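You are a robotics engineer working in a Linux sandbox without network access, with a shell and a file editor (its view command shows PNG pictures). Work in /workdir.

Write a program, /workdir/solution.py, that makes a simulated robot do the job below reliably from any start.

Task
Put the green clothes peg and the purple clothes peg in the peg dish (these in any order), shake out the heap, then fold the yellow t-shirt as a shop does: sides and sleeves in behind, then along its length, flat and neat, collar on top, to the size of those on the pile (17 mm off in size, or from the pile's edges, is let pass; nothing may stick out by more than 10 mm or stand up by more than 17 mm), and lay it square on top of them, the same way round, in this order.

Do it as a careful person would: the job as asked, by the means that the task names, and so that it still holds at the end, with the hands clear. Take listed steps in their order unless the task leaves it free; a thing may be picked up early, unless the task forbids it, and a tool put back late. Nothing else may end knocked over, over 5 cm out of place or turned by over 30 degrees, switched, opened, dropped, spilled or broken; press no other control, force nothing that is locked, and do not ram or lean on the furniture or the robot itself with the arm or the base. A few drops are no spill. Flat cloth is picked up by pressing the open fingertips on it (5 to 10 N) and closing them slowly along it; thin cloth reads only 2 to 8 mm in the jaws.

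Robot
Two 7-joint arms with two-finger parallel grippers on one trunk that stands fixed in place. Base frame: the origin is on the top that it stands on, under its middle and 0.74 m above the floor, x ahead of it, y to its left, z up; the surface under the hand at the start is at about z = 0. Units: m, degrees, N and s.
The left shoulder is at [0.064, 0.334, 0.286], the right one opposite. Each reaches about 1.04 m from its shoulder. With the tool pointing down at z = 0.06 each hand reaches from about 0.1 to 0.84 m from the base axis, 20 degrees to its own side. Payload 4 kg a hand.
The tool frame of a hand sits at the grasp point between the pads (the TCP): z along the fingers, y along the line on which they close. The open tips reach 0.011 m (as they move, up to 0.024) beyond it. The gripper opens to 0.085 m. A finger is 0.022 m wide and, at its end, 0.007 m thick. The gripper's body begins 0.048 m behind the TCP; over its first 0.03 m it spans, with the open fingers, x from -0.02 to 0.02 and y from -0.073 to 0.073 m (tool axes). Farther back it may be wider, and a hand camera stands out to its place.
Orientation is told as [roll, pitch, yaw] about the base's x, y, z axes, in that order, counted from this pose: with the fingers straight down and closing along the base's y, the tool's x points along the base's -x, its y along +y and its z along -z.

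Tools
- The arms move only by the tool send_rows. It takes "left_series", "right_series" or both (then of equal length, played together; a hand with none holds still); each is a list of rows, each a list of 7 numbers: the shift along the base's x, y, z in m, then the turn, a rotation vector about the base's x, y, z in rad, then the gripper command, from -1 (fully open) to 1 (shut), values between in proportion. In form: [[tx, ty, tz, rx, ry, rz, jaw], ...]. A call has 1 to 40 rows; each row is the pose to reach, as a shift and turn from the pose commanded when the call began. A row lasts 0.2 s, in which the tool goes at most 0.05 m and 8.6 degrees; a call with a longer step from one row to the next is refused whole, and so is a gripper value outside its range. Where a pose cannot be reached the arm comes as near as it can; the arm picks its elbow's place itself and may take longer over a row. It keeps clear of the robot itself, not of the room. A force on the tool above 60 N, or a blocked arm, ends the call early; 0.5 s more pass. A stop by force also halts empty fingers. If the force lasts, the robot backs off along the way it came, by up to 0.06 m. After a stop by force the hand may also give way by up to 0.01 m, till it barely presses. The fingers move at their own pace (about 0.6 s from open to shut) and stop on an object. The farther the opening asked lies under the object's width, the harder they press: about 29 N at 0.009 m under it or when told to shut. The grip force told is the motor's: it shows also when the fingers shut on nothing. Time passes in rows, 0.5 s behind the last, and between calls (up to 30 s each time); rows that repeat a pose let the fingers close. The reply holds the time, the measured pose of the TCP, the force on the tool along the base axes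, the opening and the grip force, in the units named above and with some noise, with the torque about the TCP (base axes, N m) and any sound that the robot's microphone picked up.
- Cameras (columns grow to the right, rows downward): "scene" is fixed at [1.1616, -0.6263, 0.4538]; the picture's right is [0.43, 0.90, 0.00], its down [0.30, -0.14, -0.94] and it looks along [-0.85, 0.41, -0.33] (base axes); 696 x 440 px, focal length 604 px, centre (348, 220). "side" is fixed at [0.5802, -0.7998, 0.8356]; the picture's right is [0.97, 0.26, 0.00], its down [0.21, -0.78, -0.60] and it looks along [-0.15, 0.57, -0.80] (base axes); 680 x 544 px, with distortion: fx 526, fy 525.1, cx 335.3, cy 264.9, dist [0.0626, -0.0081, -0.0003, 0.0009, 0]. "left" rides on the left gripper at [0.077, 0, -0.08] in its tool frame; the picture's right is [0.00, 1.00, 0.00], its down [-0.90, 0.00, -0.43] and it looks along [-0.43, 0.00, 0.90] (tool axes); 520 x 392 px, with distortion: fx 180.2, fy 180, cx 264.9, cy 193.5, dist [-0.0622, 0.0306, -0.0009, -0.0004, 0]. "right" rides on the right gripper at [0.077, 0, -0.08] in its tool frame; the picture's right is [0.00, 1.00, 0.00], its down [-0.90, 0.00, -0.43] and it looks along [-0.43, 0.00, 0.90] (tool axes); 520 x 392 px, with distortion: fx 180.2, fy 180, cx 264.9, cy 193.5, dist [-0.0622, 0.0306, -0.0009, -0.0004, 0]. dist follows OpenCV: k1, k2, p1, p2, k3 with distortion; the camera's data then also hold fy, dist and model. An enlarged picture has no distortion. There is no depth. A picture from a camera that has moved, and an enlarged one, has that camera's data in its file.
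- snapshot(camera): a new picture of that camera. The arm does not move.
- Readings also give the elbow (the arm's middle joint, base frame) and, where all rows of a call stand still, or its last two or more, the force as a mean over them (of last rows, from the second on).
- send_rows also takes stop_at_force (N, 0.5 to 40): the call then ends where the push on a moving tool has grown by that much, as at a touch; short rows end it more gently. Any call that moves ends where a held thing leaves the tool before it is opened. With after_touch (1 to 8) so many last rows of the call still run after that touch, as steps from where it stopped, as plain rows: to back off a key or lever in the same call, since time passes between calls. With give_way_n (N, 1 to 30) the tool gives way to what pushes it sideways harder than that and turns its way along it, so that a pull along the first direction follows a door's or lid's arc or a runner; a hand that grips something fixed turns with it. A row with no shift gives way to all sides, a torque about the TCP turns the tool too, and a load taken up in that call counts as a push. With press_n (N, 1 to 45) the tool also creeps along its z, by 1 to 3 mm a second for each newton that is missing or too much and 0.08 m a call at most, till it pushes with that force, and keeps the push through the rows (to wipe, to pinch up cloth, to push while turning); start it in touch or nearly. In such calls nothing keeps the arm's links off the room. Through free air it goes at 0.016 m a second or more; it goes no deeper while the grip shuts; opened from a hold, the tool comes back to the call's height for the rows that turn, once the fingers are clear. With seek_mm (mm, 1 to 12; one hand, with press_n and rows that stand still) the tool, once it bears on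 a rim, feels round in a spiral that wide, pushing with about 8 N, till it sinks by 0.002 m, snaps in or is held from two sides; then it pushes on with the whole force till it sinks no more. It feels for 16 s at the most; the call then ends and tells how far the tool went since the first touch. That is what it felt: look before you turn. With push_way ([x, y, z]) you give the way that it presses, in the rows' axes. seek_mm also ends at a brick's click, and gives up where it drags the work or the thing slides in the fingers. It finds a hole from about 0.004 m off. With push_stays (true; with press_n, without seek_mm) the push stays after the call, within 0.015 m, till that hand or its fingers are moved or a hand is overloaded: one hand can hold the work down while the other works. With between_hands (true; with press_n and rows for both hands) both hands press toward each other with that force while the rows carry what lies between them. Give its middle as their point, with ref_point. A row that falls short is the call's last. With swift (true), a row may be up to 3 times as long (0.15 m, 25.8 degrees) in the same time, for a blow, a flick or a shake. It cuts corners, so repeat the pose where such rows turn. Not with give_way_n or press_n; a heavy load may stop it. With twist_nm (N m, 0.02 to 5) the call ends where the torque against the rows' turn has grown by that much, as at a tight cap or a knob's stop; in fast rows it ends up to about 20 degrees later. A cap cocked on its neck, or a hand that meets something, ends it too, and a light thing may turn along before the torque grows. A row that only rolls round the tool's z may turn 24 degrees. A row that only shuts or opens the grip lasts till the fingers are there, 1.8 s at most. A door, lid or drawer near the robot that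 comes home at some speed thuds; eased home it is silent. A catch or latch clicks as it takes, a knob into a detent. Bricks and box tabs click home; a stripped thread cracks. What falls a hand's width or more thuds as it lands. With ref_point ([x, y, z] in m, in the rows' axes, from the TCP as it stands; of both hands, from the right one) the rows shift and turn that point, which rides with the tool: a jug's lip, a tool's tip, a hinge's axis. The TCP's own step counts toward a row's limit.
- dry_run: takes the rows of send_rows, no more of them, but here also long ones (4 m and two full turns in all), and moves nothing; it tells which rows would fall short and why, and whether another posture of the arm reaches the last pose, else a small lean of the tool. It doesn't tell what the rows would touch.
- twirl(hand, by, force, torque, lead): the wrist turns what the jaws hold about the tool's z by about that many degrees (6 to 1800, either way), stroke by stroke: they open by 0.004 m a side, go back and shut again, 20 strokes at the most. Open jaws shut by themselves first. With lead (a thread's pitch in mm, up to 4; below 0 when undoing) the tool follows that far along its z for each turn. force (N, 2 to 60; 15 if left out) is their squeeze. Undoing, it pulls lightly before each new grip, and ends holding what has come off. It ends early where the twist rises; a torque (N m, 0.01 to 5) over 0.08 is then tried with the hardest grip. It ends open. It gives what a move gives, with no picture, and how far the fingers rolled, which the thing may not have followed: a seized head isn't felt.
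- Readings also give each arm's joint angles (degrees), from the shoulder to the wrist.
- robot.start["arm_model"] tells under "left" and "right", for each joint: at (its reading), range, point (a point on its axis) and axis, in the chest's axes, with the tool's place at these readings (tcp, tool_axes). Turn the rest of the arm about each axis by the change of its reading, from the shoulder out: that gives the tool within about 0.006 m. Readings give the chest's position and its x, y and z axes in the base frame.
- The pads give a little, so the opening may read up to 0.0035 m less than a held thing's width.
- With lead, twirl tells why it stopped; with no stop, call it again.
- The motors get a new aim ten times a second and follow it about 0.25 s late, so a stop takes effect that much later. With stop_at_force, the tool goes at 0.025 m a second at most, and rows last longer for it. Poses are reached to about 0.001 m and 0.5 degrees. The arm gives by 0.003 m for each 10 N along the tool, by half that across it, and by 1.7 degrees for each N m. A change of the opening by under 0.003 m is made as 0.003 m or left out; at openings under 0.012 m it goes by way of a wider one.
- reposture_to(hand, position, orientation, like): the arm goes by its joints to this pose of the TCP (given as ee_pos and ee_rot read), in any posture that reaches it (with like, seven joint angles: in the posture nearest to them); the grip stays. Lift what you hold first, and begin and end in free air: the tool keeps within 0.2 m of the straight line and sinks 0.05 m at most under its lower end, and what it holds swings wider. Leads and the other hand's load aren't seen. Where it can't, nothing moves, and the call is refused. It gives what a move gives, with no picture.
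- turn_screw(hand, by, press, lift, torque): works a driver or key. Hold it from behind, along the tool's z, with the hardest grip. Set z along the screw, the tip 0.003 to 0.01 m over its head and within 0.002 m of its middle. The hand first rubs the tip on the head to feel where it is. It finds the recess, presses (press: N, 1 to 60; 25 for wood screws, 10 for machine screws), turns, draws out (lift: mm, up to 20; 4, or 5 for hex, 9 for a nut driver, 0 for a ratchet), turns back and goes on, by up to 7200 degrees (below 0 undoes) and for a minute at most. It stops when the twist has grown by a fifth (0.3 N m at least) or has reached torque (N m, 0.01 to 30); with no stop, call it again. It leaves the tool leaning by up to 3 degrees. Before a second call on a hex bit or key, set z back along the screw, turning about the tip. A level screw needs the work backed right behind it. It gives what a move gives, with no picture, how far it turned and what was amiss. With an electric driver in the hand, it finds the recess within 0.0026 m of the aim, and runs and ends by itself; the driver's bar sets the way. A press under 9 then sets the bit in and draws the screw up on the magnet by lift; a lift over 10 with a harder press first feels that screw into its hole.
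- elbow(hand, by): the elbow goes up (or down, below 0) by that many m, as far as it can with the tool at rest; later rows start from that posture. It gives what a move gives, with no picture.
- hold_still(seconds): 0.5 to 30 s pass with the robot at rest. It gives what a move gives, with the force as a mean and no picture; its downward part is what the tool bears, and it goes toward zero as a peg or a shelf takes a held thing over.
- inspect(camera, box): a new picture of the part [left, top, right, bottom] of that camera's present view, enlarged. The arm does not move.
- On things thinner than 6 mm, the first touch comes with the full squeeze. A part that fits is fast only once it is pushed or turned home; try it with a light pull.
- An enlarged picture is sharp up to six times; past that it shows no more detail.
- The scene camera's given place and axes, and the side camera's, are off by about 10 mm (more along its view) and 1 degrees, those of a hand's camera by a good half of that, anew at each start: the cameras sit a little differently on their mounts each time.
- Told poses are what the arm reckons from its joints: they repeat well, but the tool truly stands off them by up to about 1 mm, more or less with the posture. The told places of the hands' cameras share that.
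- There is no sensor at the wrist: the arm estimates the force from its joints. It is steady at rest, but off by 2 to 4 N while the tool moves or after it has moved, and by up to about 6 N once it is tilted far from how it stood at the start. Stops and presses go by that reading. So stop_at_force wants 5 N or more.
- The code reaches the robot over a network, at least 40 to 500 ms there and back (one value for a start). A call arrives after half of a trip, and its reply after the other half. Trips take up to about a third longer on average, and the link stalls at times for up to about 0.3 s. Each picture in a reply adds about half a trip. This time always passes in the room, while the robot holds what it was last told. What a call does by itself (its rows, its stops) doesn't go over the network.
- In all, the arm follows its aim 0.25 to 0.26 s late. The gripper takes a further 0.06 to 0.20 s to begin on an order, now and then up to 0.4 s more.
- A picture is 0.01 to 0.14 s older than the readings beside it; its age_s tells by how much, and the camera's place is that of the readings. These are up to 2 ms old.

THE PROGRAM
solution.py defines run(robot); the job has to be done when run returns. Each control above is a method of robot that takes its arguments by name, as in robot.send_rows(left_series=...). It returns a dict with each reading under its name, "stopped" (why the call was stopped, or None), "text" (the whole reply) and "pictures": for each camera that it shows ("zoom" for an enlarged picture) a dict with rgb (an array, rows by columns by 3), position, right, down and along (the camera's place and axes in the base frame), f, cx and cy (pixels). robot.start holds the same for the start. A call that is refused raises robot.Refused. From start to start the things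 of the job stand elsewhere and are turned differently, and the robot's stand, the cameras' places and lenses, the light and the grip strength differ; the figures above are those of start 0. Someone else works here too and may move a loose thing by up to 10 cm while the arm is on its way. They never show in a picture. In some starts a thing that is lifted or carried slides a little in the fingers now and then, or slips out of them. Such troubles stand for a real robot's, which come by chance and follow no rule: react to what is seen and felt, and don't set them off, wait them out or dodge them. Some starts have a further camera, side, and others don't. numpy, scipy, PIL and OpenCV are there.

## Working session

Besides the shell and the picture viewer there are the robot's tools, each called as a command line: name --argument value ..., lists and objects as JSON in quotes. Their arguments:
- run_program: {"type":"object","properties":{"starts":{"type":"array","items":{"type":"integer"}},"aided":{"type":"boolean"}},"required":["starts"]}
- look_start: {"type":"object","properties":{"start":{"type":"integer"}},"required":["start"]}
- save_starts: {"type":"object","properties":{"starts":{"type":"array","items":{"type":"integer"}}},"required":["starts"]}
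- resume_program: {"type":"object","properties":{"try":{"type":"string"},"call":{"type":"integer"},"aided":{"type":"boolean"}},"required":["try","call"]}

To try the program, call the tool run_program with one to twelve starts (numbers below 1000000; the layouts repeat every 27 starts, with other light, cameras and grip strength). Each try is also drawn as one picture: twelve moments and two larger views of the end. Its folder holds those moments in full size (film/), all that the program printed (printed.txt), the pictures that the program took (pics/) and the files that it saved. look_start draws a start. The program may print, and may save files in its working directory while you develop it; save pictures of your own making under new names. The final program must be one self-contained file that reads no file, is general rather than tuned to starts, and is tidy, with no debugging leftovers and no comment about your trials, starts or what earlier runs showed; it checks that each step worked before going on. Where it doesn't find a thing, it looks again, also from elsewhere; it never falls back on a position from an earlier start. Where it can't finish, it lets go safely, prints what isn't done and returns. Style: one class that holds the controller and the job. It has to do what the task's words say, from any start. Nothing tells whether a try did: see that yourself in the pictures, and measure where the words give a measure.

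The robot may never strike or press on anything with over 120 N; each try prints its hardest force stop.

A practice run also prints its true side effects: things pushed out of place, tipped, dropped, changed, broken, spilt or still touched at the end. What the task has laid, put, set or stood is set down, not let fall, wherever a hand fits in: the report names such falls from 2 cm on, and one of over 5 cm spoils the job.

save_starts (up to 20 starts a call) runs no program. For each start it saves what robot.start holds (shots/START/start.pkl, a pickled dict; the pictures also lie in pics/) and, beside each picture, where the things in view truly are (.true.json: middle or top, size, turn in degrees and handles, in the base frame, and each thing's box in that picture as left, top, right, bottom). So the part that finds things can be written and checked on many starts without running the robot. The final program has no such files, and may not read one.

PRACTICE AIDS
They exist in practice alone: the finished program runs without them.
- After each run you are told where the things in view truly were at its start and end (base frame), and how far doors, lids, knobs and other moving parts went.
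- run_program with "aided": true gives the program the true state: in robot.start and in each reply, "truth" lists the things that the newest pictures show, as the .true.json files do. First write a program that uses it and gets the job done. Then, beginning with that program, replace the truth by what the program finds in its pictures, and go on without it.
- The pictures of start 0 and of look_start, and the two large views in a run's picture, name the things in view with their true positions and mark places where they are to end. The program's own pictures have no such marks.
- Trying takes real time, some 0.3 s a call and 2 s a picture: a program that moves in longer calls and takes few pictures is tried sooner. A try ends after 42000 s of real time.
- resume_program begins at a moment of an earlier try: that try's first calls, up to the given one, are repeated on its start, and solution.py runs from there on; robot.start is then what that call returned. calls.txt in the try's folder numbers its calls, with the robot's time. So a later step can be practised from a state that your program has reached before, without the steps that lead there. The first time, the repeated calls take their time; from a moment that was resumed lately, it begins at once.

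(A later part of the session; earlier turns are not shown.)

```bash
cd /workdir; cat src/d_things.py
```

```text
# ---------------------------------------------------------------- the things

BOARD_TOP, PILE_TOP, DISH_FLOOR, DISH_RIM = 0.012, 0.054, 0.004, 0.030
BOARD, PILE, DISH = (0.24, 0.36), (0.189, 0.229), (0.08, 0.11)
BOARD_UNDER_PILE = (-0.002, -0.049, -1.4)       # the board's frame in that of the pile on its end
PEGS = ('green', 'purple')
FEET = np.array([[0, 0], [0.06, 0.33], [0.06, -0.33]])      # where the robot stands on the counter


def mirrored(half):
    return np.vstack([half, np.array(half)[::-1] * [-1, 1]])


def along(polygon, step):
    """Points about `step` apart along a line of points."""
    run = np.r_[0, np.cumsum(np.linalg.norm(np.diff(polygon, axis=0), axis=1))]
    return np.transpose([np.interp(np.arange(0, run[-1], step), run, values) for values in np.transpose(polygon)])


# The edge of the shirt lying flat, from the middle of its hem, and of the shirt drawn out by its cuffs.
SHIRT = along(mirrored([(0, 0), (0.155, 0), (0.16, 0.255), (0.20, 0.255), (0.245, 0.325), (0.135, 0.40), (0.05, 0.44), (0, 0.43)]), 0.01)
DRAPED = along(mirrored([(0, -0.01), (0.23, -0.01), (0.23, 0.06), (0.17, 0.09), (0.17, 0.34), (0, 0.34)]), 0.01)
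HEM, LENGTH = 0.31, 0.44
CREASE, WAIST = 0.088, 0.229    # the sides are folded in at x = -CREASE and CREASE, the hem is folded up at y = WAIST
PACKET = along(mirrored([(0, WAIST), (0.092, WAIST), (0.092, LENGTH), (0, LENGTH)]), 0.01)
INSET, DEEP = 0.024, 0.044      # how much a pinch gathers from an edge of the cloth, and from the fold of the packet


def folded_in(*sides):
    """The shirt's edge when these sides (-1 left, 1 right) are folded in."""
    return np.clip(SHIRT, (-CREASE if -1 in sides else -1, 0), (CREASE if 1 in sides else 1, 1))


# A step of the work, in the shirt's frame: the shirt's edge, the two grips (x, y, heading into the cloth),
# a point of the crease if it is a fold, the planner's cost for it where it is easy, and, if the shirt is drawn
# out on the counter, how far apart the hands are, how far it hangs down from them and how high they lift it.
Step = namedtuple('Step', 'edge grips crease usual hang', defaults=[None])
DRAPE = Step(DRAPED, [(0.145, 0.296, 180), (-0.145, 0.296, 180)], None, 0, (0.468, 0.30, 0.42))
LAY = Step(SHIRT * [1, 1.07], [(-0.141, INSET, 0), (0.141, INSET, 0)], None, 0.3, (HEM - 0.024, LENGTH - INSET, 0.47))
DOUBLE = Step(folded_in(-1, 1), [(-0.073, 0.022, 0), (0.073, 0.022, 0)], (0, WAIST), 0.4)
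STACK = Step(PACKET, [(-0.062, WAIST + DEEP, 0), (0.062, WAIST + DEEP, 0)], None, 1.5)


def steps_from(first):
    """The steps from the flat shirt to the pile when this side is folded in first."""
    return [Step(edge, [(side * 0.135, 0.014, side * 90), (side * 0.213, 0.313, side * 90)], (side * CREASE, 0), 0.1)
            for side, edge in ((first, SHIRT), (-first, folded_in(first)))] + [DOUBLE, STACK]


# ---------------------------------------------------------------- the shirt's outline


def outline_of(mask, cells):
    """Points 2 mm apart round a patch, anticlockwise."""
    contour = max(cv2.findContours(np.uint8(mask), cv2.RETR_EXTERNAL, cv2.CHAIN_APPROX_NONE)[0], key=len)[:, 0]
    points = along(ndimage.gaussian_filter1d(cells[contour[:, 1], contour[:, 0]], 1.5, axis=0, mode='wrap'), 0.002)
    return points if cv2.contourArea(np.float32(points), True) > 0 else points[::-1]


def depth_in(polygon, points):
    """How far points lie inside a polygon; below 0 outside."""
    polygon = np.float32(polygon * 1000)
    return np.array([cv2.pointPolygonTest(polygon, (x * 1000, y * 1000), True) for x, y in points]) / 1000


def corners_of(outline, reach=16):
    """Indices of an outline's convex corners, and its inner angle everywhere."""
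    angle = (heading((np.roll(outline, reach, 0) - outline).T) - heading((np.roll(outline, -reach, 0) - outline).T)) % 360
    return np.flatnonzero((angle == ndimage.minimum_filter1d(angle, 2 * reach + 1, mode='wrap')) & (angle < 140)), angle


def seam_strength(edge, colour, cells):
    """How clearly a dark line of stitches runs a finger's width inside a stretch of outline."""
    inward = toward(heading((edge[10:] - edge[:-10]).T) + 90).T
    spots = edge[5:-5, None] + inward[:, None] * np.arange(0.003, 0.028, 0.001)[:, None]
    shade = cv2.remap(np.float32(np.log(colour[..., :2].mean(2) + 0.05)), np.float32((spots - cells[0, 0]) * 1000), None, cv2.INTER_LINEAR)
    shade = ndimage.uniform_filter1d(shade, 15, axis=0)
    return np.median((np.minimum(shade[:, :-8], shade[:, 8:]) - shade[:, 4:-4]).max(1))


def find_hem(outline, colour, cells):
    """The stretch of outline between two corners that is as long, straight and stitched as the hem, or None."""
    corners, angle = corners_of(outline)
    best = 1.3, None
    for i, j in itertools.permutations(corners, 2):
        edge = np.roll(outline, -i, 0)[:(j - i) % len(outline) + 1]
        length, span = 0.002 * len(edge), np.linalg.norm(edge[-1] - edge[0])
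        if span > 0.18 and length < HEM + 0.07:
            cost = (abs(length - HEM - 0.004) / 0.03 + (length - span) / 0.05 + (abs(angle[i] - 90) + abs(angle[j] - 90)) / 80
                    + max(1.2 - 20 * seam_strength(edge, colour, cells), 0))
            DEBUG.append((round(cost, 2), round(length, 3), round(span, 3), int(angle[i]), int(angle[j]), round(float(seam_strength(edge, colour, cells)), 3)))  # DEV
            best = min(best, (cost, edge), key=lambda found: found[0])
    return best[1]


def fit_edges(outline, start, points):
    """The frame near `start` in which points lie best on an outline."""
    def placed(values):
        return moved(start, *(values - 1) * [0.1, 0.1, 30])
    return placed(least_squares(lambda values: depth_in(outline, outer(placed(values), points)), np.ones(3),
                                loss='cauchy', f_scale=0.004, diff_step=0.004).x)


def fit_shirt(outline):
    """The frame in which the flat shirt fits an outline best."""
    tries = [moved(np.array([*outline.mean(0), angle]), *-SHIRT.mean(0)) for angle in range(0, 360, 10)]
    return fit_edges(outline, min(tries, key=lambda frame: np.abs(depth_in(outline, outer(frame, SHIRT))).mean()), body_of(SHIRT))


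def body_of(edge):
    return edge[np.abs(edge[:, 0]) < 0.165]


def sides_of(outline, frame, low, high):
    """x of an outline's left and right side at levels from low to high."""
    x, y = inner(frame, outline).T
    return np.array([np.percentile(x[np.abs(y - level) < 0.006], (0, 100)) for level in np.linspace(low, high, 12)
                     if y.min() < level < y.max()])


def stretch_between(outline, a, b):
    """The outline from its corner nearest a to its corner nearest b."""
    corners = corners_of(outline)[0]
    i, j = (corners[np.linalg.norm(outline[corners] - point, axis=1).argmin()] for point in (a, b))
    return np.roll(outline, -i, 0)[:(j - i) % len(outline) + 1]


def edge_grip(outline, point, inward, inset=INSET):
    """The frame `inset` inside the outline's edge, on the line through a point; its y axis points into the cloth."""
    frame = np.array([*point[:2], inward])
    x, y = inner(frame, outline).T
    near = (np.abs(x) < 0.004) & (np.abs(y) < 0.05)
    return moved(frame, 0, (y[near].min() if near.any() else 0) + inset)


def hem_grips(outline, hem):
    """Grips on the hem's left and right corner, as seen looking into the cloth."""
    return [edge_grip(outline, hem[k], heading(b - a) + 90) for k, a, b in ((7, hem[4], hem[30]), (-8, hem[-31], hem[-5]))]


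def tip_grips(outline, rank):
    """Grips on two corners of the outline that lie far apart, the one farther from the robot first."""
    corners = outline[corners_of(outline, 8)[0]]
    pairs = sorted(itertools.combinations(corners if len(corners) > 1 else outline[::20], 2), key=lambda ab: -np.linalg.norm(ab[0] - ab[1]))
    a, b = sorted(pairs[rank % len(pairs)], key=lambda point: -np.linalg.norm(point))
    grips = []
    for tip, other in (a, b), (b, a):
        close = outline[np.linalg.norm(outline - tip, axis=1) < 0.03]
        grips.append(edge_grip(outline, close.mean(0), heading(other - tip), INSET + 0.004))
    return grips


# ---------------------------------------------------------------- ways of the fingertips with cloth


def pair_track(grips, middle, turn, span, z):
    """Poses for two hands that took these grips, with the line between them turned, moved and `span` long."""
    line = toward(heading(grips[1][:2] - grips[0][:2]) + turn)
    return [pose(middle + line * side * span / 2, z, grip[2] + turn) for side, grip in zip((-1, 1), grips)]


def lay_tracks(grips, site, span, drop, height):
    """Lifts cloth by two grips and draws it out down the y axis of a site, the first grip on the left."""
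    middle, gap = (grips[0][:2] + grips[1][:2]) / 2, np.linalg.norm(grips[1][:2] - grips[0][:2])
    turn = wrap(site[2] - 90 - heading(grips[1][:2] - grips[0][:2]))
    top = outer(site, (0, drop + 0.04))
    steps = [(middle + (top - middle) * k, turn * k, gap, z) for k, z in ((0, 0), (0.1, 0.5 * height), (0.5, height), (1, height))]
    steps += [(outer(site, (0, y)), turn, span, z)
              for y, z in ((drop + 0.04, height), (drop + 0.04, drop + 0.03), (0.6 * drop, 0.57 * drop), (0.04, 0.025), (0, 0.005), (-0.035, 0.005))]
    return list(zip(*[pair_track(grips, *step) for step in steps]))


def fold_tracks(grips, crease):
    """Carries each grip over in an arc to its mirror image in the crease through a point."""
    tracks = []
    for grip in grips:
        reach = 2 * inner(grip, crease)[1]
        z, rise = np.interp(reach, [0.15, 0.22], [0.009, 0.016]), np.interp(reach, [0.3, 0.4], [0.375, 0.31]) * reach
        tracks.append([pose(outer(grip, (0, reach * k)), z * max(k, 0) + rise * up, grip[2], 0, -toward(grip[2]) * lean)
                       for k, up, lean in ((-0.02 / reach, 0, 0), (0.17, 0.72, 0), (0.5, 1, 0), (0.85, 0.62, 10), (1, 0, 15))])
    return tracks


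def side_grips(outline, shirt, side):
    """Grips on the hem corner and on the cuff of one side (-1 left, 1 right) of a shirt that lies flat."""
    x, y = inner(shirt, outline).T
    corner, cuff = (side * x - y).argmax(), (side * x - np.maximum(0.24 - y, 0) + 0.1 * y).argmax()
    return [edge_grip(outline, outer(shirt, (x[k], y[k] + shift)), shirt[2] + side * 90, inset)
            for k, shift, inset in ((corner, 0.014, 0.02), (cuff, -0.012, INSET))]


def end_grips(outline, shirt, step, inset):
    """The grips of a step on the end away from the collar."""
    y = inner(shirt, outline)[:, 1].min()
    return [edge_grip(outline, outer(shirt, (grip[0], y)), shirt[2], inset) for grip in step.grips]


def hang_tracks(grips, goal, turn):
    """Lifts the folded shirt by its fold till it hangs, turns it, and lays it down the other way up, collar first.

    The middle between the grips ends at `goal`.
    """
    start = np.mean(grips, 0)
    end = np.array([*goal, start[2] + turn])
    lifted, over = moved(start, 0, 0.13), moved(end, 0, -0.19)
    steps = [(moved(start, 0, -0.01), 0, 0), (moved(start, 0, 0.045), 0.1, 0), (lifted, 0.21, 0)]
    steps += [(lifted + (over - lifted) * k, 0.285, 0) for k in np.linspace(0.2, 1, 2 + int(abs(turn) / 25))]
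    steps += [(moved(end, 0, -y), PILE_TOP + z, lean) for y, z, lean in
              ((0.17, 0.19, 0), (0.127, 0.166, 5), (0.07, 0.128, 12), (0.026, 0.071, 20), (0.005, 0.029, 25), (0, 0.008, 25))]
    return [[pose(outer(frame, inner(start, grip[:2])), z, frame[2], 0, -toward(frame[2]) * lean) for frame, z, lean in steps]
            for grip in grips]


def slide_frames(edge, frame, goal):
    """Frames through which the shirt passes when it is moved straight to a goal and turned about its middle."""
    middle = edge.mean(0)
    a, b = moved(frame, *middle), moved(goal, *middle)
    return [moved(a + (b - a) * k, *-middle) for k in np.linspace(0, 1, 3 + int(abs(b[2] - a[2]) / 20))]


def slide_tracks(edge, frames, floor=0.0):
    """Presses on the shirt and takes it through these frames: the packet under one open hand, else under two shut ones."""
    spots, z, gap = ([PACKET.mean(0)], 0.004, OPEN) if edge is PACKET else ([(0, 0.07), (0, 0.31)], 0.0005, 0)
    return [[pose(outer(frame, spot), floor + z, frame[2] + 90, gap) for frame in frames] for spot in spots]
```

```bash
cd /workdir; cat src/e_job.py; cat src/y_dev.py
```

```text
# ---------------------------------------------------------------- the controller and the job

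TRANSIT = 0.14      # fingertip height at which a hand passes over everything
SLIDE = 1.2         # the effort from which the shirt is rather slid to a better place


class ShirtFolder:
    """Drives the two arms and does the job."""

    def __init__(self, robot):
        self.robot, self.reading, self.still = robot, robot.start, False
        self.at = {}                                # the pose last commanded, by hand
        self.fix, self.grey = {}, {}                # by hand: its camera's correction and the counter's colour in it
        self.counter = self.counter_size = self.board = self.pile = self.dish = None
        self.places = {}                            # where the shirt, the pile and the pegs were last seen
        self.sites, self.drapes = [], []            # costs and frames of places to fold the shirt, and to first lay it out
        for hand in HANDS:
            self.sync(hand, OPEN)
        self.dev_start()  # DEV

    # ------------------------------------------------------------ moving

    def sync(self, hand, gap):
        """Takes the measured pose for the commanded one."""
        turn = Rotation.from_euler('xyz', self.reading[hand + '_ee_rot'], degrees=True)
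        fingers = turn.apply([0, 0, -1])
        lean = unit(fingers[:2]) * np.degrees(np.arccos(min(-fingers[2], 1)))
        p = np.array([*(self.reading[hand + '_ee_pos'] + fingers * tip_reach(gap)), *lean, 0, gap])
        p[5] = (turn_of(p).inv() * turn).as_rotvec(degrees=True)[2]
        p[5] += wrap(roll_of(hand, p)) - roll_of(hand, p)
        self.at[hand] = p

    def home(self):
        """Brings each arm to rest with its elbow up and its wrist untwisted."""
        todo = list(HANDS)
        for hand in HANDS * 2:
            if hand in todo:
                p, side = REST[hand], 1 if hand == 'left' else -1
                joints = [-side * heading(p[:2] - SHOULDER[hand][:2]), 15, 0, 90, 0, 75, -side * roll_of(hand, p)]
                try:
                    self.reading = self.robot.reposture_to(hand=hand, position=tcp_of(p).tolist(), like=np.array(joints).tolist(),
                                                           orientation=[0, 0, float(wrap(p[5]))])
                except self.robot.Refused:
                    continue
                self.sync(hand, self.reading[hand + '_finger_gap'])
                todo.remove(hand)
        if todo:
            raise RuntimeError('an arm cannot be brought to rest')

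    def rows(self, poses):
        return {hand + '_series': [[*(tcp_of(p[hand]) - tcp_of(self.at[hand])).tolist(),
                                    *(turn_of(p[hand]) * turn_of(self.at[hand]).inv()).as_rotvec().tolist(),
                                    float(np.clip(1 - 2 * p[hand][6] / OPEN, -1, 1))] for p in poses] for hand in poses[0]}

    def move(self, path, step=0.044, rows=16, persist=0, **how):
        """Follows a path, at most `step` a row and `rows` a call. False if it was cut short.

        With `persist` it takes the path up again so many times, unless the hands have met something.
        """
        hands = [hand for hand in HANDS if any(hand in poses for poses in path)]
        full = [{hand: self.at[hand] for hand in hands}]
        for poses in path:
            full.append({**full[-1], **poses})
        pace, self.still = 3 if how.get('swift') else 1, False
        dense = between(full, step * pace, 8 * pace)[1:]
        for part in np.array_split(np.arange(len(dense)), -(-len(dense) // rows)):
            try:
                self.reading = self.robot.send_rows(**self.rows([dense[k] for k in part]), **how)
                short = bool(self.reading['stopped']) or 'out of reach' in self.reading['text']
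            except self.robot.Refused as refusal:
                self.say('REFUSED', refusal)  # DEV
                self.reading, short = self.robot.hold_still(seconds=0.5), True
            self.at.update({hand: dense[part[-1]][hand].copy() for hand in hands})
            short |= any(np.linalg.norm(tcp_of(self.at[hand]) - self.reading[hand + '_ee_pos']) > 0.015 for hand in hands)
            self.say_move(hands, short, len(part))  # DEV
            if short:
                for hand in hands:
                    self.sync(hand, self.at[hand][6])
                reached = min(part, key=lambda k: sum(np.linalg.norm(dense[k][hand][:3] - self.at[hand][:3]) for hand in hands))
                if persist and reached + 1 < len(dense) and not re.search('force|block', self.reading['stopped'] or ''):
                    self.move(dense[reached + 1:], step, rows, persist - 1, **how)
                return False
        return True

    def shifted(self, hands, shift=(0, 0, 0), **new):
        return {hand: changed(self.at[hand], shift, **new) for hand in hands}

    def parked(self, path):
        """A pose for the hand that has no part in a path, well clear of it."""
        busy, = path[0]
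        idle, dense = HANDS[busy == 'left'], between([{busy: self.at[busy]}] + path, 0.08, 30)
        spots = np.array([changed(self.at[idle], z=max(self.at[idle][2], 0.25)), REST[idle], ASIDE[idle]])
        swept = arm_model(busy, np.array([poses[busy] for poses in dense]))[1].reshape(-1, 4) + [0, 0, 0, 0.06]
        lack, balls = arm_model(idle, spots)
        return {idle: spots[(lack + overlap(balls, swept) + [0, 0.001, 0.002]).argmin()]}

    def go(self, goal):
        """Takes both hands through free air to their goals."""
        for _ in range(2):
            now, end = (ease({h: changed(p, z=max(p[2], TRANSIT)) for h, p in poses.items()})[1] for poses in (self.at, goal))
            clear = {hand: changed(p, xy=ASIDE[hand][:2], z=0.25, lean=(0, 0)) for hand, p in now.items()}
            ways = [[], [REST], [clear], [clear, REST]]
            for hand in HANDS:
                ways += [[{**now, hand: end[hand]}], [{**now, hand: clear[hand]}, {**end, hand: ASIDE[hand]}]]
            way = min(ways, key=lambda via: np.linalg.norm(strain([now, *via, end])) + 0.003 * len(via))
            if self.move([now, *way, end, goal], rows=40):
                return True
            self.move([{hand: changed(p, z=max(p[2], TRANSIT)) for hand, p in self.at.items()}])
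            self.home()
        return False

    def approach(self, path, above, gap):
        """Brings the hands over the start of a path."""
        goal = ease({hand: changed(p, -above * tool_axes(p)[:, 2], gap=gap) for hand, p in path[0].items()})[1]
        return self.go(goal if len(goal) > 1 else {**goal, **self.parked(path)})

    # ------------------------------------------------------------ looking

    def picture(self, hand, cells=None, z=0.0):
        """A picture from a hand at rest; with the cells of a map, enlarged on what it can see of them."""
        if not self.still:
            self.reading, self.still = self.robot.hold_still(seconds=0.5), True
        picture = self.robot.snapshot(camera=hand)['pictures'][hand]
        if cells is not None:
            place, axes = camera_of(picture, self.fix[hand])
            spots = cells[::20, ::20].reshape(-1, 2)
            rays = (np.c_[spots, np.full(len(spots), z)] - place) @ axes.T
            pixels = picture['f'] * rays[:, :2] / np.maximum(rays[:, 2:], 0.02) + [picture['cx'], picture['cy']]
            low, high = (np.clip(edge, [70, 0], [450, 256]) for edge in (pixels.min(0), pixels.max(0)))
            if (high - low).min() > 20:
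                picture = self.robot.inspect(camera=hand, box=[int(v) for v in (*low, *high)])['pictures']['zoom']
        return {**picture, 'hand': hand, 'gap': self.reading[hand + '_finger_gap']}

    def view(self, picture, cells, z):
        colour, seen = top_view(picture, self.fix[picture['hand']], cells, z)
        return colour / self.grey[picture['hand']], seen

    def look(self, centre, half, z=0.0):
        """A picture from above of everything within `half` of a place."""
        point, found = np.array([*centre[:2], z]), []
        for hand in HANDS:
            poses, cost, balls = viewpoints(hand, point, np.clip(half / 0.56, 0.24, 0.56))
            cost += np.abs(poses[:, 5] - self.at[hand][5]) / 3000 + np.linalg.norm(poses[:, :2] - self.at[hand][:2], axis=1) / 20
            found.append((cost.min(), {hand: poses[cost.argmin()]}))
        goal = min(found, key=lambda option: option[0])[1]
        (hand, p), = goal.items()
        self.go({**goal, **self.parked([goal, {hand: changed(p, z=p[2] / 2)}])})
        return self.picture(hand, raster(centre, half, 0.002), z)

    def on_counter(self, points, margin=0.0):
        return box_distance(self.counter, self.counter_size, points) < -margin

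    def survey(self):
        """Looks over the whole counter: calibrates the cameras and notes roughly where the things are."""
        self.say('survey')  # DEV
        shots, cells = [], raster((0.35, 0), 0.85, 0.002)
        stops = [((0.36, 0.28), 0.40, 180, (0, 12)), ((0.42, 0.24), 0.44, 270, (0, 0)), ((0.54, 0.24), 0.44, 270, (26, 0)),
                 ((0.38, 0.20), 0.40, 360, (0, 0)), ((0.34, 0.22), 0.22, 230, (0, 0)), ((0.42, 0.32), 0.42, 300, (10, 16))]
        for count, (xy, z, closing, lean) in enumerate(stops * 2, 1):
            flip = np.array([1, -1])
            self.go(ease({'left': pose(xy, z, closing, OPEN, lean),
                          'right': pose(xy * flip, z, 540 - closing, OPEN, lean * flip)})[1])
            shots = shots[-10:] + [(hand, self.picture(hand)) for hand in HANDS]
            if count % len(stops) == 0:
                self.fix, matches, error = calibrate(shots)
                self.say('calibrated', matches, error, self.fix)  # DEV
                if matches > 150 and error < 0.001:
                    break
        else:
            raise RuntimeError('the cameras cannot be calibrated')
        views = [top_view(picture, self.fix[hand], cells, 0) for hand, picture in shots]
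        self.counter, self.counter_size, bare = find_counter(views, cells)
        for hand in HANDS:
            self.grey[hand] = np.median(np.vstack([colour[seen & bare] for (colour, seen), shot in zip(views, shots)
                                                   if shot[0] == hand]), 0)
        self.places = {}
        for name, z in ('yellow', 0.02), ('blue', PILE_TOP), ('green', 0.025), ('purple', 0.025):
            votes = sum(blur(tinted(self.view(picture, cells, z)[0], name), 2) for _, picture in shots)
            votes *= self.on_counter(cells, -0.02)
            if votes.max() > 0.8:
                self.places[name] = cells[largest(votes > 0.45 * votes.max())].mean(0)
        if 'yellow' in self.places:     # the counter goes on behind the shirt
            for half in 0.2, 0.3:
                picture = self.look(self.places['yellow'], half)
                views.append(top_view(picture, self.fix[picture['hand']], cells, 0))
            self.counter, self.counter_size, _ = find_counter(views, cells)
        self.say('counter', self.counter, self.counter_size, self.places, self.grey)  # DEV

    def find(self, name, half, z, measure):
        """Looks at the thing of this colour until `measure` makes something of the picture, surveying anew if need be."""
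        for attempt in range(4):
            if attempt == 2 or name not in self.places:
                self.survey()
            if name in self.places:
                found = measure(self.look(self.places[name], half + 0.1 * (attempt % 2), z))
                if found is not None:
                    return found
        raise RuntimeError(f'the {name} thing is not to be found')

    def measure_pile(self, picture):
        """Notes the frames of the pile and of its board."""
        cells = raster(self.places['blue'], 0.36, 0.001)
        colour, seen = self.view(picture, cells, PILE_TOP - 0.012)
        blue = largest(opened(tinted(colour, 'blue') & self.on_counter(cells, -0.03), 2))
        if blue.sum() < 5000:
            return None
        self.places['blue'] = cells[blue].mean(0)
        if blue.sum() < 30000 or (ndimage.binary_dilation(blue, iterations=3) & ~seen).any():
            return None
        self.pile = find_pile(cells[blue])
        self.board = moved(self.pile, *BOARD_UNDER_PILE)
        self.say('pile', self.pile, 'board', self.board)  # DEV
        return self.pile

    # ------------------------------------------------------------ the pegs

    def floor_at(self, point):
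        return BOARD_TOP if box_distance(self.board, BOARD, point[:2]) < 0.012 else 0.0

    def dish_in(self, picture, near, half, guess=None):
        cells = raster(near, half, 0.001)
        colour, seen = self.view(picture, cells, BOARD_TOP + DISH_RIM)
        seen &= self.on_counter(cells, -0.03)
        frame, score = find_dish(colour, seen, cells, guess) if seen.any() else (None, 0)
        self.say('dish', frame, score)  # DEV
        return frame if score > (0.98 if guess is None else 0.66) else None

    def peg_in(self, picture, name):
        cells = raster(self.places[name], 0.25, 0.001)
        peg = find_peg(self.view(picture, cells, 0.025)[0], cells, name, self.on_counter(cells, -0.02))
        if peg:
            self.places[name] = peg[0][:2]
        return peg

    def find_the_dish(self):
        """Looks for the dish where it was, or else on the board's free end, then from straight above it."""
        half = 0.2 if self.dish is None else 0.14
        for _ in range(6):
            near = self.board[:2] * 2 - self.pile[:2] if self.dish is None else self.dish[:2]
            picture = self.look(near, half, BOARD_TOP + DISH_RIM)
            frame = self.dish_in(picture, near, half)
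            if frame is None:
                half = min(half + 0.08, 0.34)
            else:
                self.dish = frame
                if np.linalg.norm(frame[:2] - near) < 0.02 and half < 0.15:
                    return picture
                half = 0.14
        raise RuntimeError('the peg dish is not to be found')

    def peg_grip(self, frame, points, others):
        """Where on a peg, and how wide open, the fingers pass best between it and its neighbours."""
        best = -np.inf, None
        for lengthwise, across, gap in itertools.product((0, -0.007, 0.007, -0.014, 0.014), np.arange(-4, 5, 2) / 1000, (0.024, 0.03, 0.036)):
            grip = moved(frame, across, lengthwise)
            room = []
            for side in -1, 1:
                finger = moved(grip, side * (gap / 2 + 0.004))
                room += [box_distance(finger, (0.008, 0.022), np.vstack([points, *others])).min(),
                         box_distance(self.dish, DISH, outer(finger, CORNERS * (0.008, 0.022))).min()]
            score = min(*room, 0.008) - 0.1 * abs(lengthwise) - 0.2 * abs(across)
            if score > best[0]:
                best = score, (grip, gap)
        return best[1]

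    def dish_slot(self, name, pegs):
        """The frame in the dish in which a peg is to lie: along it, on the side that the other peg leaves free."""
        inside = [inner(self.dish, pegs[other][0][:2]) for other in pegs if other != name]
        taken = [x for x, y in inside if abs(x) < DISH[0] / 2 and abs(y) < DISH[1] / 2]
        return moved(self.dish, -0.015 * np.copysign(1, taken[0]) if taken else 0.013)

    def put_peg(self, name, pegs):
        """One try at carrying a peg into the dish."""
        self.say('put', name)  # DEV
        frame, points = pegs[name]
        others = [pegs[other][1] for other in pegs if other != name]
        low, high = self.floor_at(frame) + 0.003, BOARD_TOP + DISH_RIM + 0.012
        slot, options = self.dish_slot(name, pegs), []
        for turn in wrap(2 * (slot[2] - frame[2])) / 2 + np.array([0, -180, 180]):
            cost, path = carry([pose(frame, low, frame[2] + 90), pose(slot, high, frame[2] + 90 + turn)])
            options.append((cost + abs(turn) / 1500, path))
        path = min(options, key=lambda option: option[0])[1]
        (hand, first), = path[0].items()
        last = path[1][hand]
        self.approach([{hand: changed(first, -0.03 * tool_axes(first)[:, 0])}] + path, 0.075, 0.04)
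        peg = self.peg_in(self.picture(hand), name)
        if not peg or np.linalg.norm(peg[0][:2] - frame[:2]) > 0.012 or abs(wrap(2 * (peg[0][2] - frame[2]))) > 30:
            return
        grip, gap = self.peg_grip(*peg, others)
        first = changed(first, xy=grip[:2], yaw=first[5] + wrap(2 * (grip[2] - first[5])) / 2, gap=gap)
        first[2] += np.abs(tool_axes(first)[2, :2]) @ [0.011, 0.012]
        back = -tool_axes(first)[:, 2]
        if (self.move([{hand: changed(first, back * 0.05)}]) and self.move([{hand: first}], stop_at_force=10)
                and self.move([{hand: changed(first, gap=0)}] * 3) and self.holds_peg(hand)):
            self.move([{hand: changed(first, z=high, gap=0)}], 0.02)
            if not self.lower_peg(hand, last, (grip - peg[0])[:2] @ toward(first[5]), first[2] - self.floor_at(frame)):
                self.move([self.shifted([hand], z=high), {hand: changed(first, z=high, gap=0)}], 0.03)
                self.move([{hand: changed(first, gap=0)}], stop_at_force=8)
        self.move([self.shifted([hand], gap=min(self.reading[hand + '_finger_gap'] + 0.008, gap))] * 3)
        self.move([self.shifted([hand], -0.06 * tool_axes(self.at[hand])[:, 2])], 0.03)

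    def holds_peg(self, hand):
        return 0.006 < self.reading[hand + '_finger_gap'] < 0.024

    def lower_peg(self, hand, over, off_centre, height):
        """Looks at the dish once more and sets the held peg down in it. False if the peg is still held above it."""
        self.move([{hand: changed(over, -0.04 * tool_axes(over)[:, 0] * [1, 1, 0] + [0, 0, 0.008])}], 0.03)
        if not self.holds_peg(hand):
            return True
        if self.dish_in(self.picture(hand), self.dish[:2], 0.1, self.dish) is None:
            return False
        over = changed(over, xy=over[:2] + off_centre * toward(over[5]))
        floor = self.floor_at(self.dish) + DISH_FLOOR + height
        self.move([{hand: over}], 0.03)
        self.move([{hand: changed(over, z=floor + 0.0005)}], stop_at_force=8)
        return self.at[hand][2] < floor + 0.012

    def tidy_pegs(self):
        for _ in range(10):
            picture = self.find_the_dish()
            pegs = {name: self.peg_in(picture, name) if name in self.places else None for name in PEGS}
            for name in PEGS:
                pegs[name] = pegs[name] or self.find(name, 0.14, 0.025, lambda shot: self.peg_in(shot, name))
            loose = [name for name in PEGS if np.percentile(box_distance(self.dish, DISH, pegs[name][1]), 98) > -0.002]
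            self.say('pegs', {n: p[0] for n, p in pegs.items()}, loose)  # DEV
            if not loose:
                return
            self.put_peg(max(loose, key=lambda name: np.linalg.norm(pegs[name][0][:2] - self.dish[:2])), pegs)
        raise RuntimeError('the pegs are not both in the dish')


    def dev_start(self):  # DEV
        import time, os  # DEV
        self.t0, self.log, self.clock = time.time(), open('log.txt', 'w'), time.time  # DEV
        np.set_printoptions(suppress=True, precision=4, linewidth=250, legacy='1.25')  # DEV
        try: self.number = int(os.getcwd().split('start')[-1])  # DEV
        except ValueError: self.number = 0  # DEV
        self.variant = self.number // 27 % 6  # DEV
        self.has_side = 'side' in self.robot.start['pictures']  # DEV
        self.cams = {k: {a: b for a, b in v.items() if a != 'rgb'} for k, v in self.robot.start['pictures'].items() if k in ('side', 'scene')}  # DEV
    def knob(self, name, default):  # DEV
        return KNOBS[name][self.variant] if name in KNOBS else default  # DEV
    def say(self, *words):  # DEV
        print(f"[{self.clock() - self.t0:.0f}s t={self.reading['time']}]", *words, file=self.log, flush=True)  # DEV
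    def say_move(self, hands, short, n):  # DEV
        r = self.reading; import inspect  # DEV
        self.say('  ', inspect.stack()[2].function, n, *[f"{h[0]} {np.round(self.at[h], 3).tolist()} F{r[h + '_wrist_force']} g{r[h + '_finger_gap']} J{np.int32(r[h + '_joint angles']).tolist()}" for h in hands], *([ 'SHORT', (r['stopped'] or '')[:160], [r[h + '_ee_pos'] for h in hands], [l[:250] for l in r['text'].split('\n') if 'reach' in l or 'angles' in l]] if short else []))  # DEV
    def keep(self):  # DEV
        import pickle  # DEV
        pickle.dump({k: v for k, v in vars(self).items() if k not in ('robot', 'reading', 'log', 'clock', 't0', 'drawn', 'last')}, open(f"state_{self.reading['time']:.0f}.pkl", 'wb'))  # DEV
    def dev_shot(self, point, size, names=('side', 'scene')):  # DEV
        for name, c in self.cams.items():  # DEV
            if name not in names: continue  # DEV
            ray = (np.array(point) - c['position']) @ np.array([c['right'], c['down'], c['along']]).T  # DEV
            u, v, h = c['cx'] + c['f'] * ray[0] / ray[2], c['cy'] + c['f'] * ray[1] / ray[2], c['f'] * size / 2 / ray[2]  # DEV
            box = np.clip([u - h, v - 0.8 * h, u + h, v + 0.8 * h], 0, [2 * c['cx'] - 25, 2 * c['cy'] - 25] * 2)  # DEV
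            try: r = self.robot.inspect(camera=name, box=[int(k) for k in box])  # DEV
            except self.robot.Refused as e: self.say('no shot', e); continue  # DEV
            cv2.imwrite(f"v_{self.reading['time']:06.1f}_{name}.jpg", r['pictures']['zoom']['rgb'][..., ::-1])  # DEV
            truth = [t for t in r.get('truth') or [] if 'yellow' in str(t.get('name'))]  # DEV
            if truth and name == 'scene': self.say('TRUTH', {k: v for k, v in truth[0].items() if k not in ('name', 'box', 'boxes')})  # DEV
    def dev_view(self, colour, cells, outline):  # DEV
        self.drawn = np.ascontiguousarray(np.uint8(np.clip(colour * 110, 0, 255))[..., ::-1]), cells[0, 0], f"v_{self.reading['time']:06.1f}_a.jpg"; self.outline = outline  # DEV
        cv2.polylines(self.drawn[0], [np.int32((outline - cells[0, 0]) * 1000)], True, (0, 0, 255), 1); cv2.imwrite(self.drawn[2], self.drawn[0][::-1])  # DEV
        self.dev_shot([*self.places['yellow'], 0.03], 0.1 + np.ptp(outline, axis=0).max())  # DEV
    def dev_frame(self, frame, edge):  # DEV
        cv2.polylines(self.drawn[0], [np.int32((outer(frame, edge) - self.drawn[1]) * 1000)], True, (255, 255, 0), 1); cv2.imwrite(self.drawn[2], self.drawn[0][::-1])  # DEV
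    def dev_stereo(self, z):  # DEV
        import pickle  # DEV
        hand = self.last['hand']; cells = raster(self.places['yellow'], 0.2 if z > 0.015 else 0.28, 0.002); p = self.at[hand]  # DEV
        way = min((-1, 1), key=lambda k: arm_model(hand, changed(p, k * 0.07 * tool_axes(p)[:, 1])[None])[0][0])  # DEV
        self.move([{hand: changed(p, way * 0.07 * tool_axes(p)[:, 1])}])  # DEV
        pickle.dump(([self.last, self.picture(hand, cells, z)], self.fix[hand], self.outline, self.pile, z), open(f"stereo_{self.reading['time']:06.1f}.pkl", 'wb'))  # DEV
```

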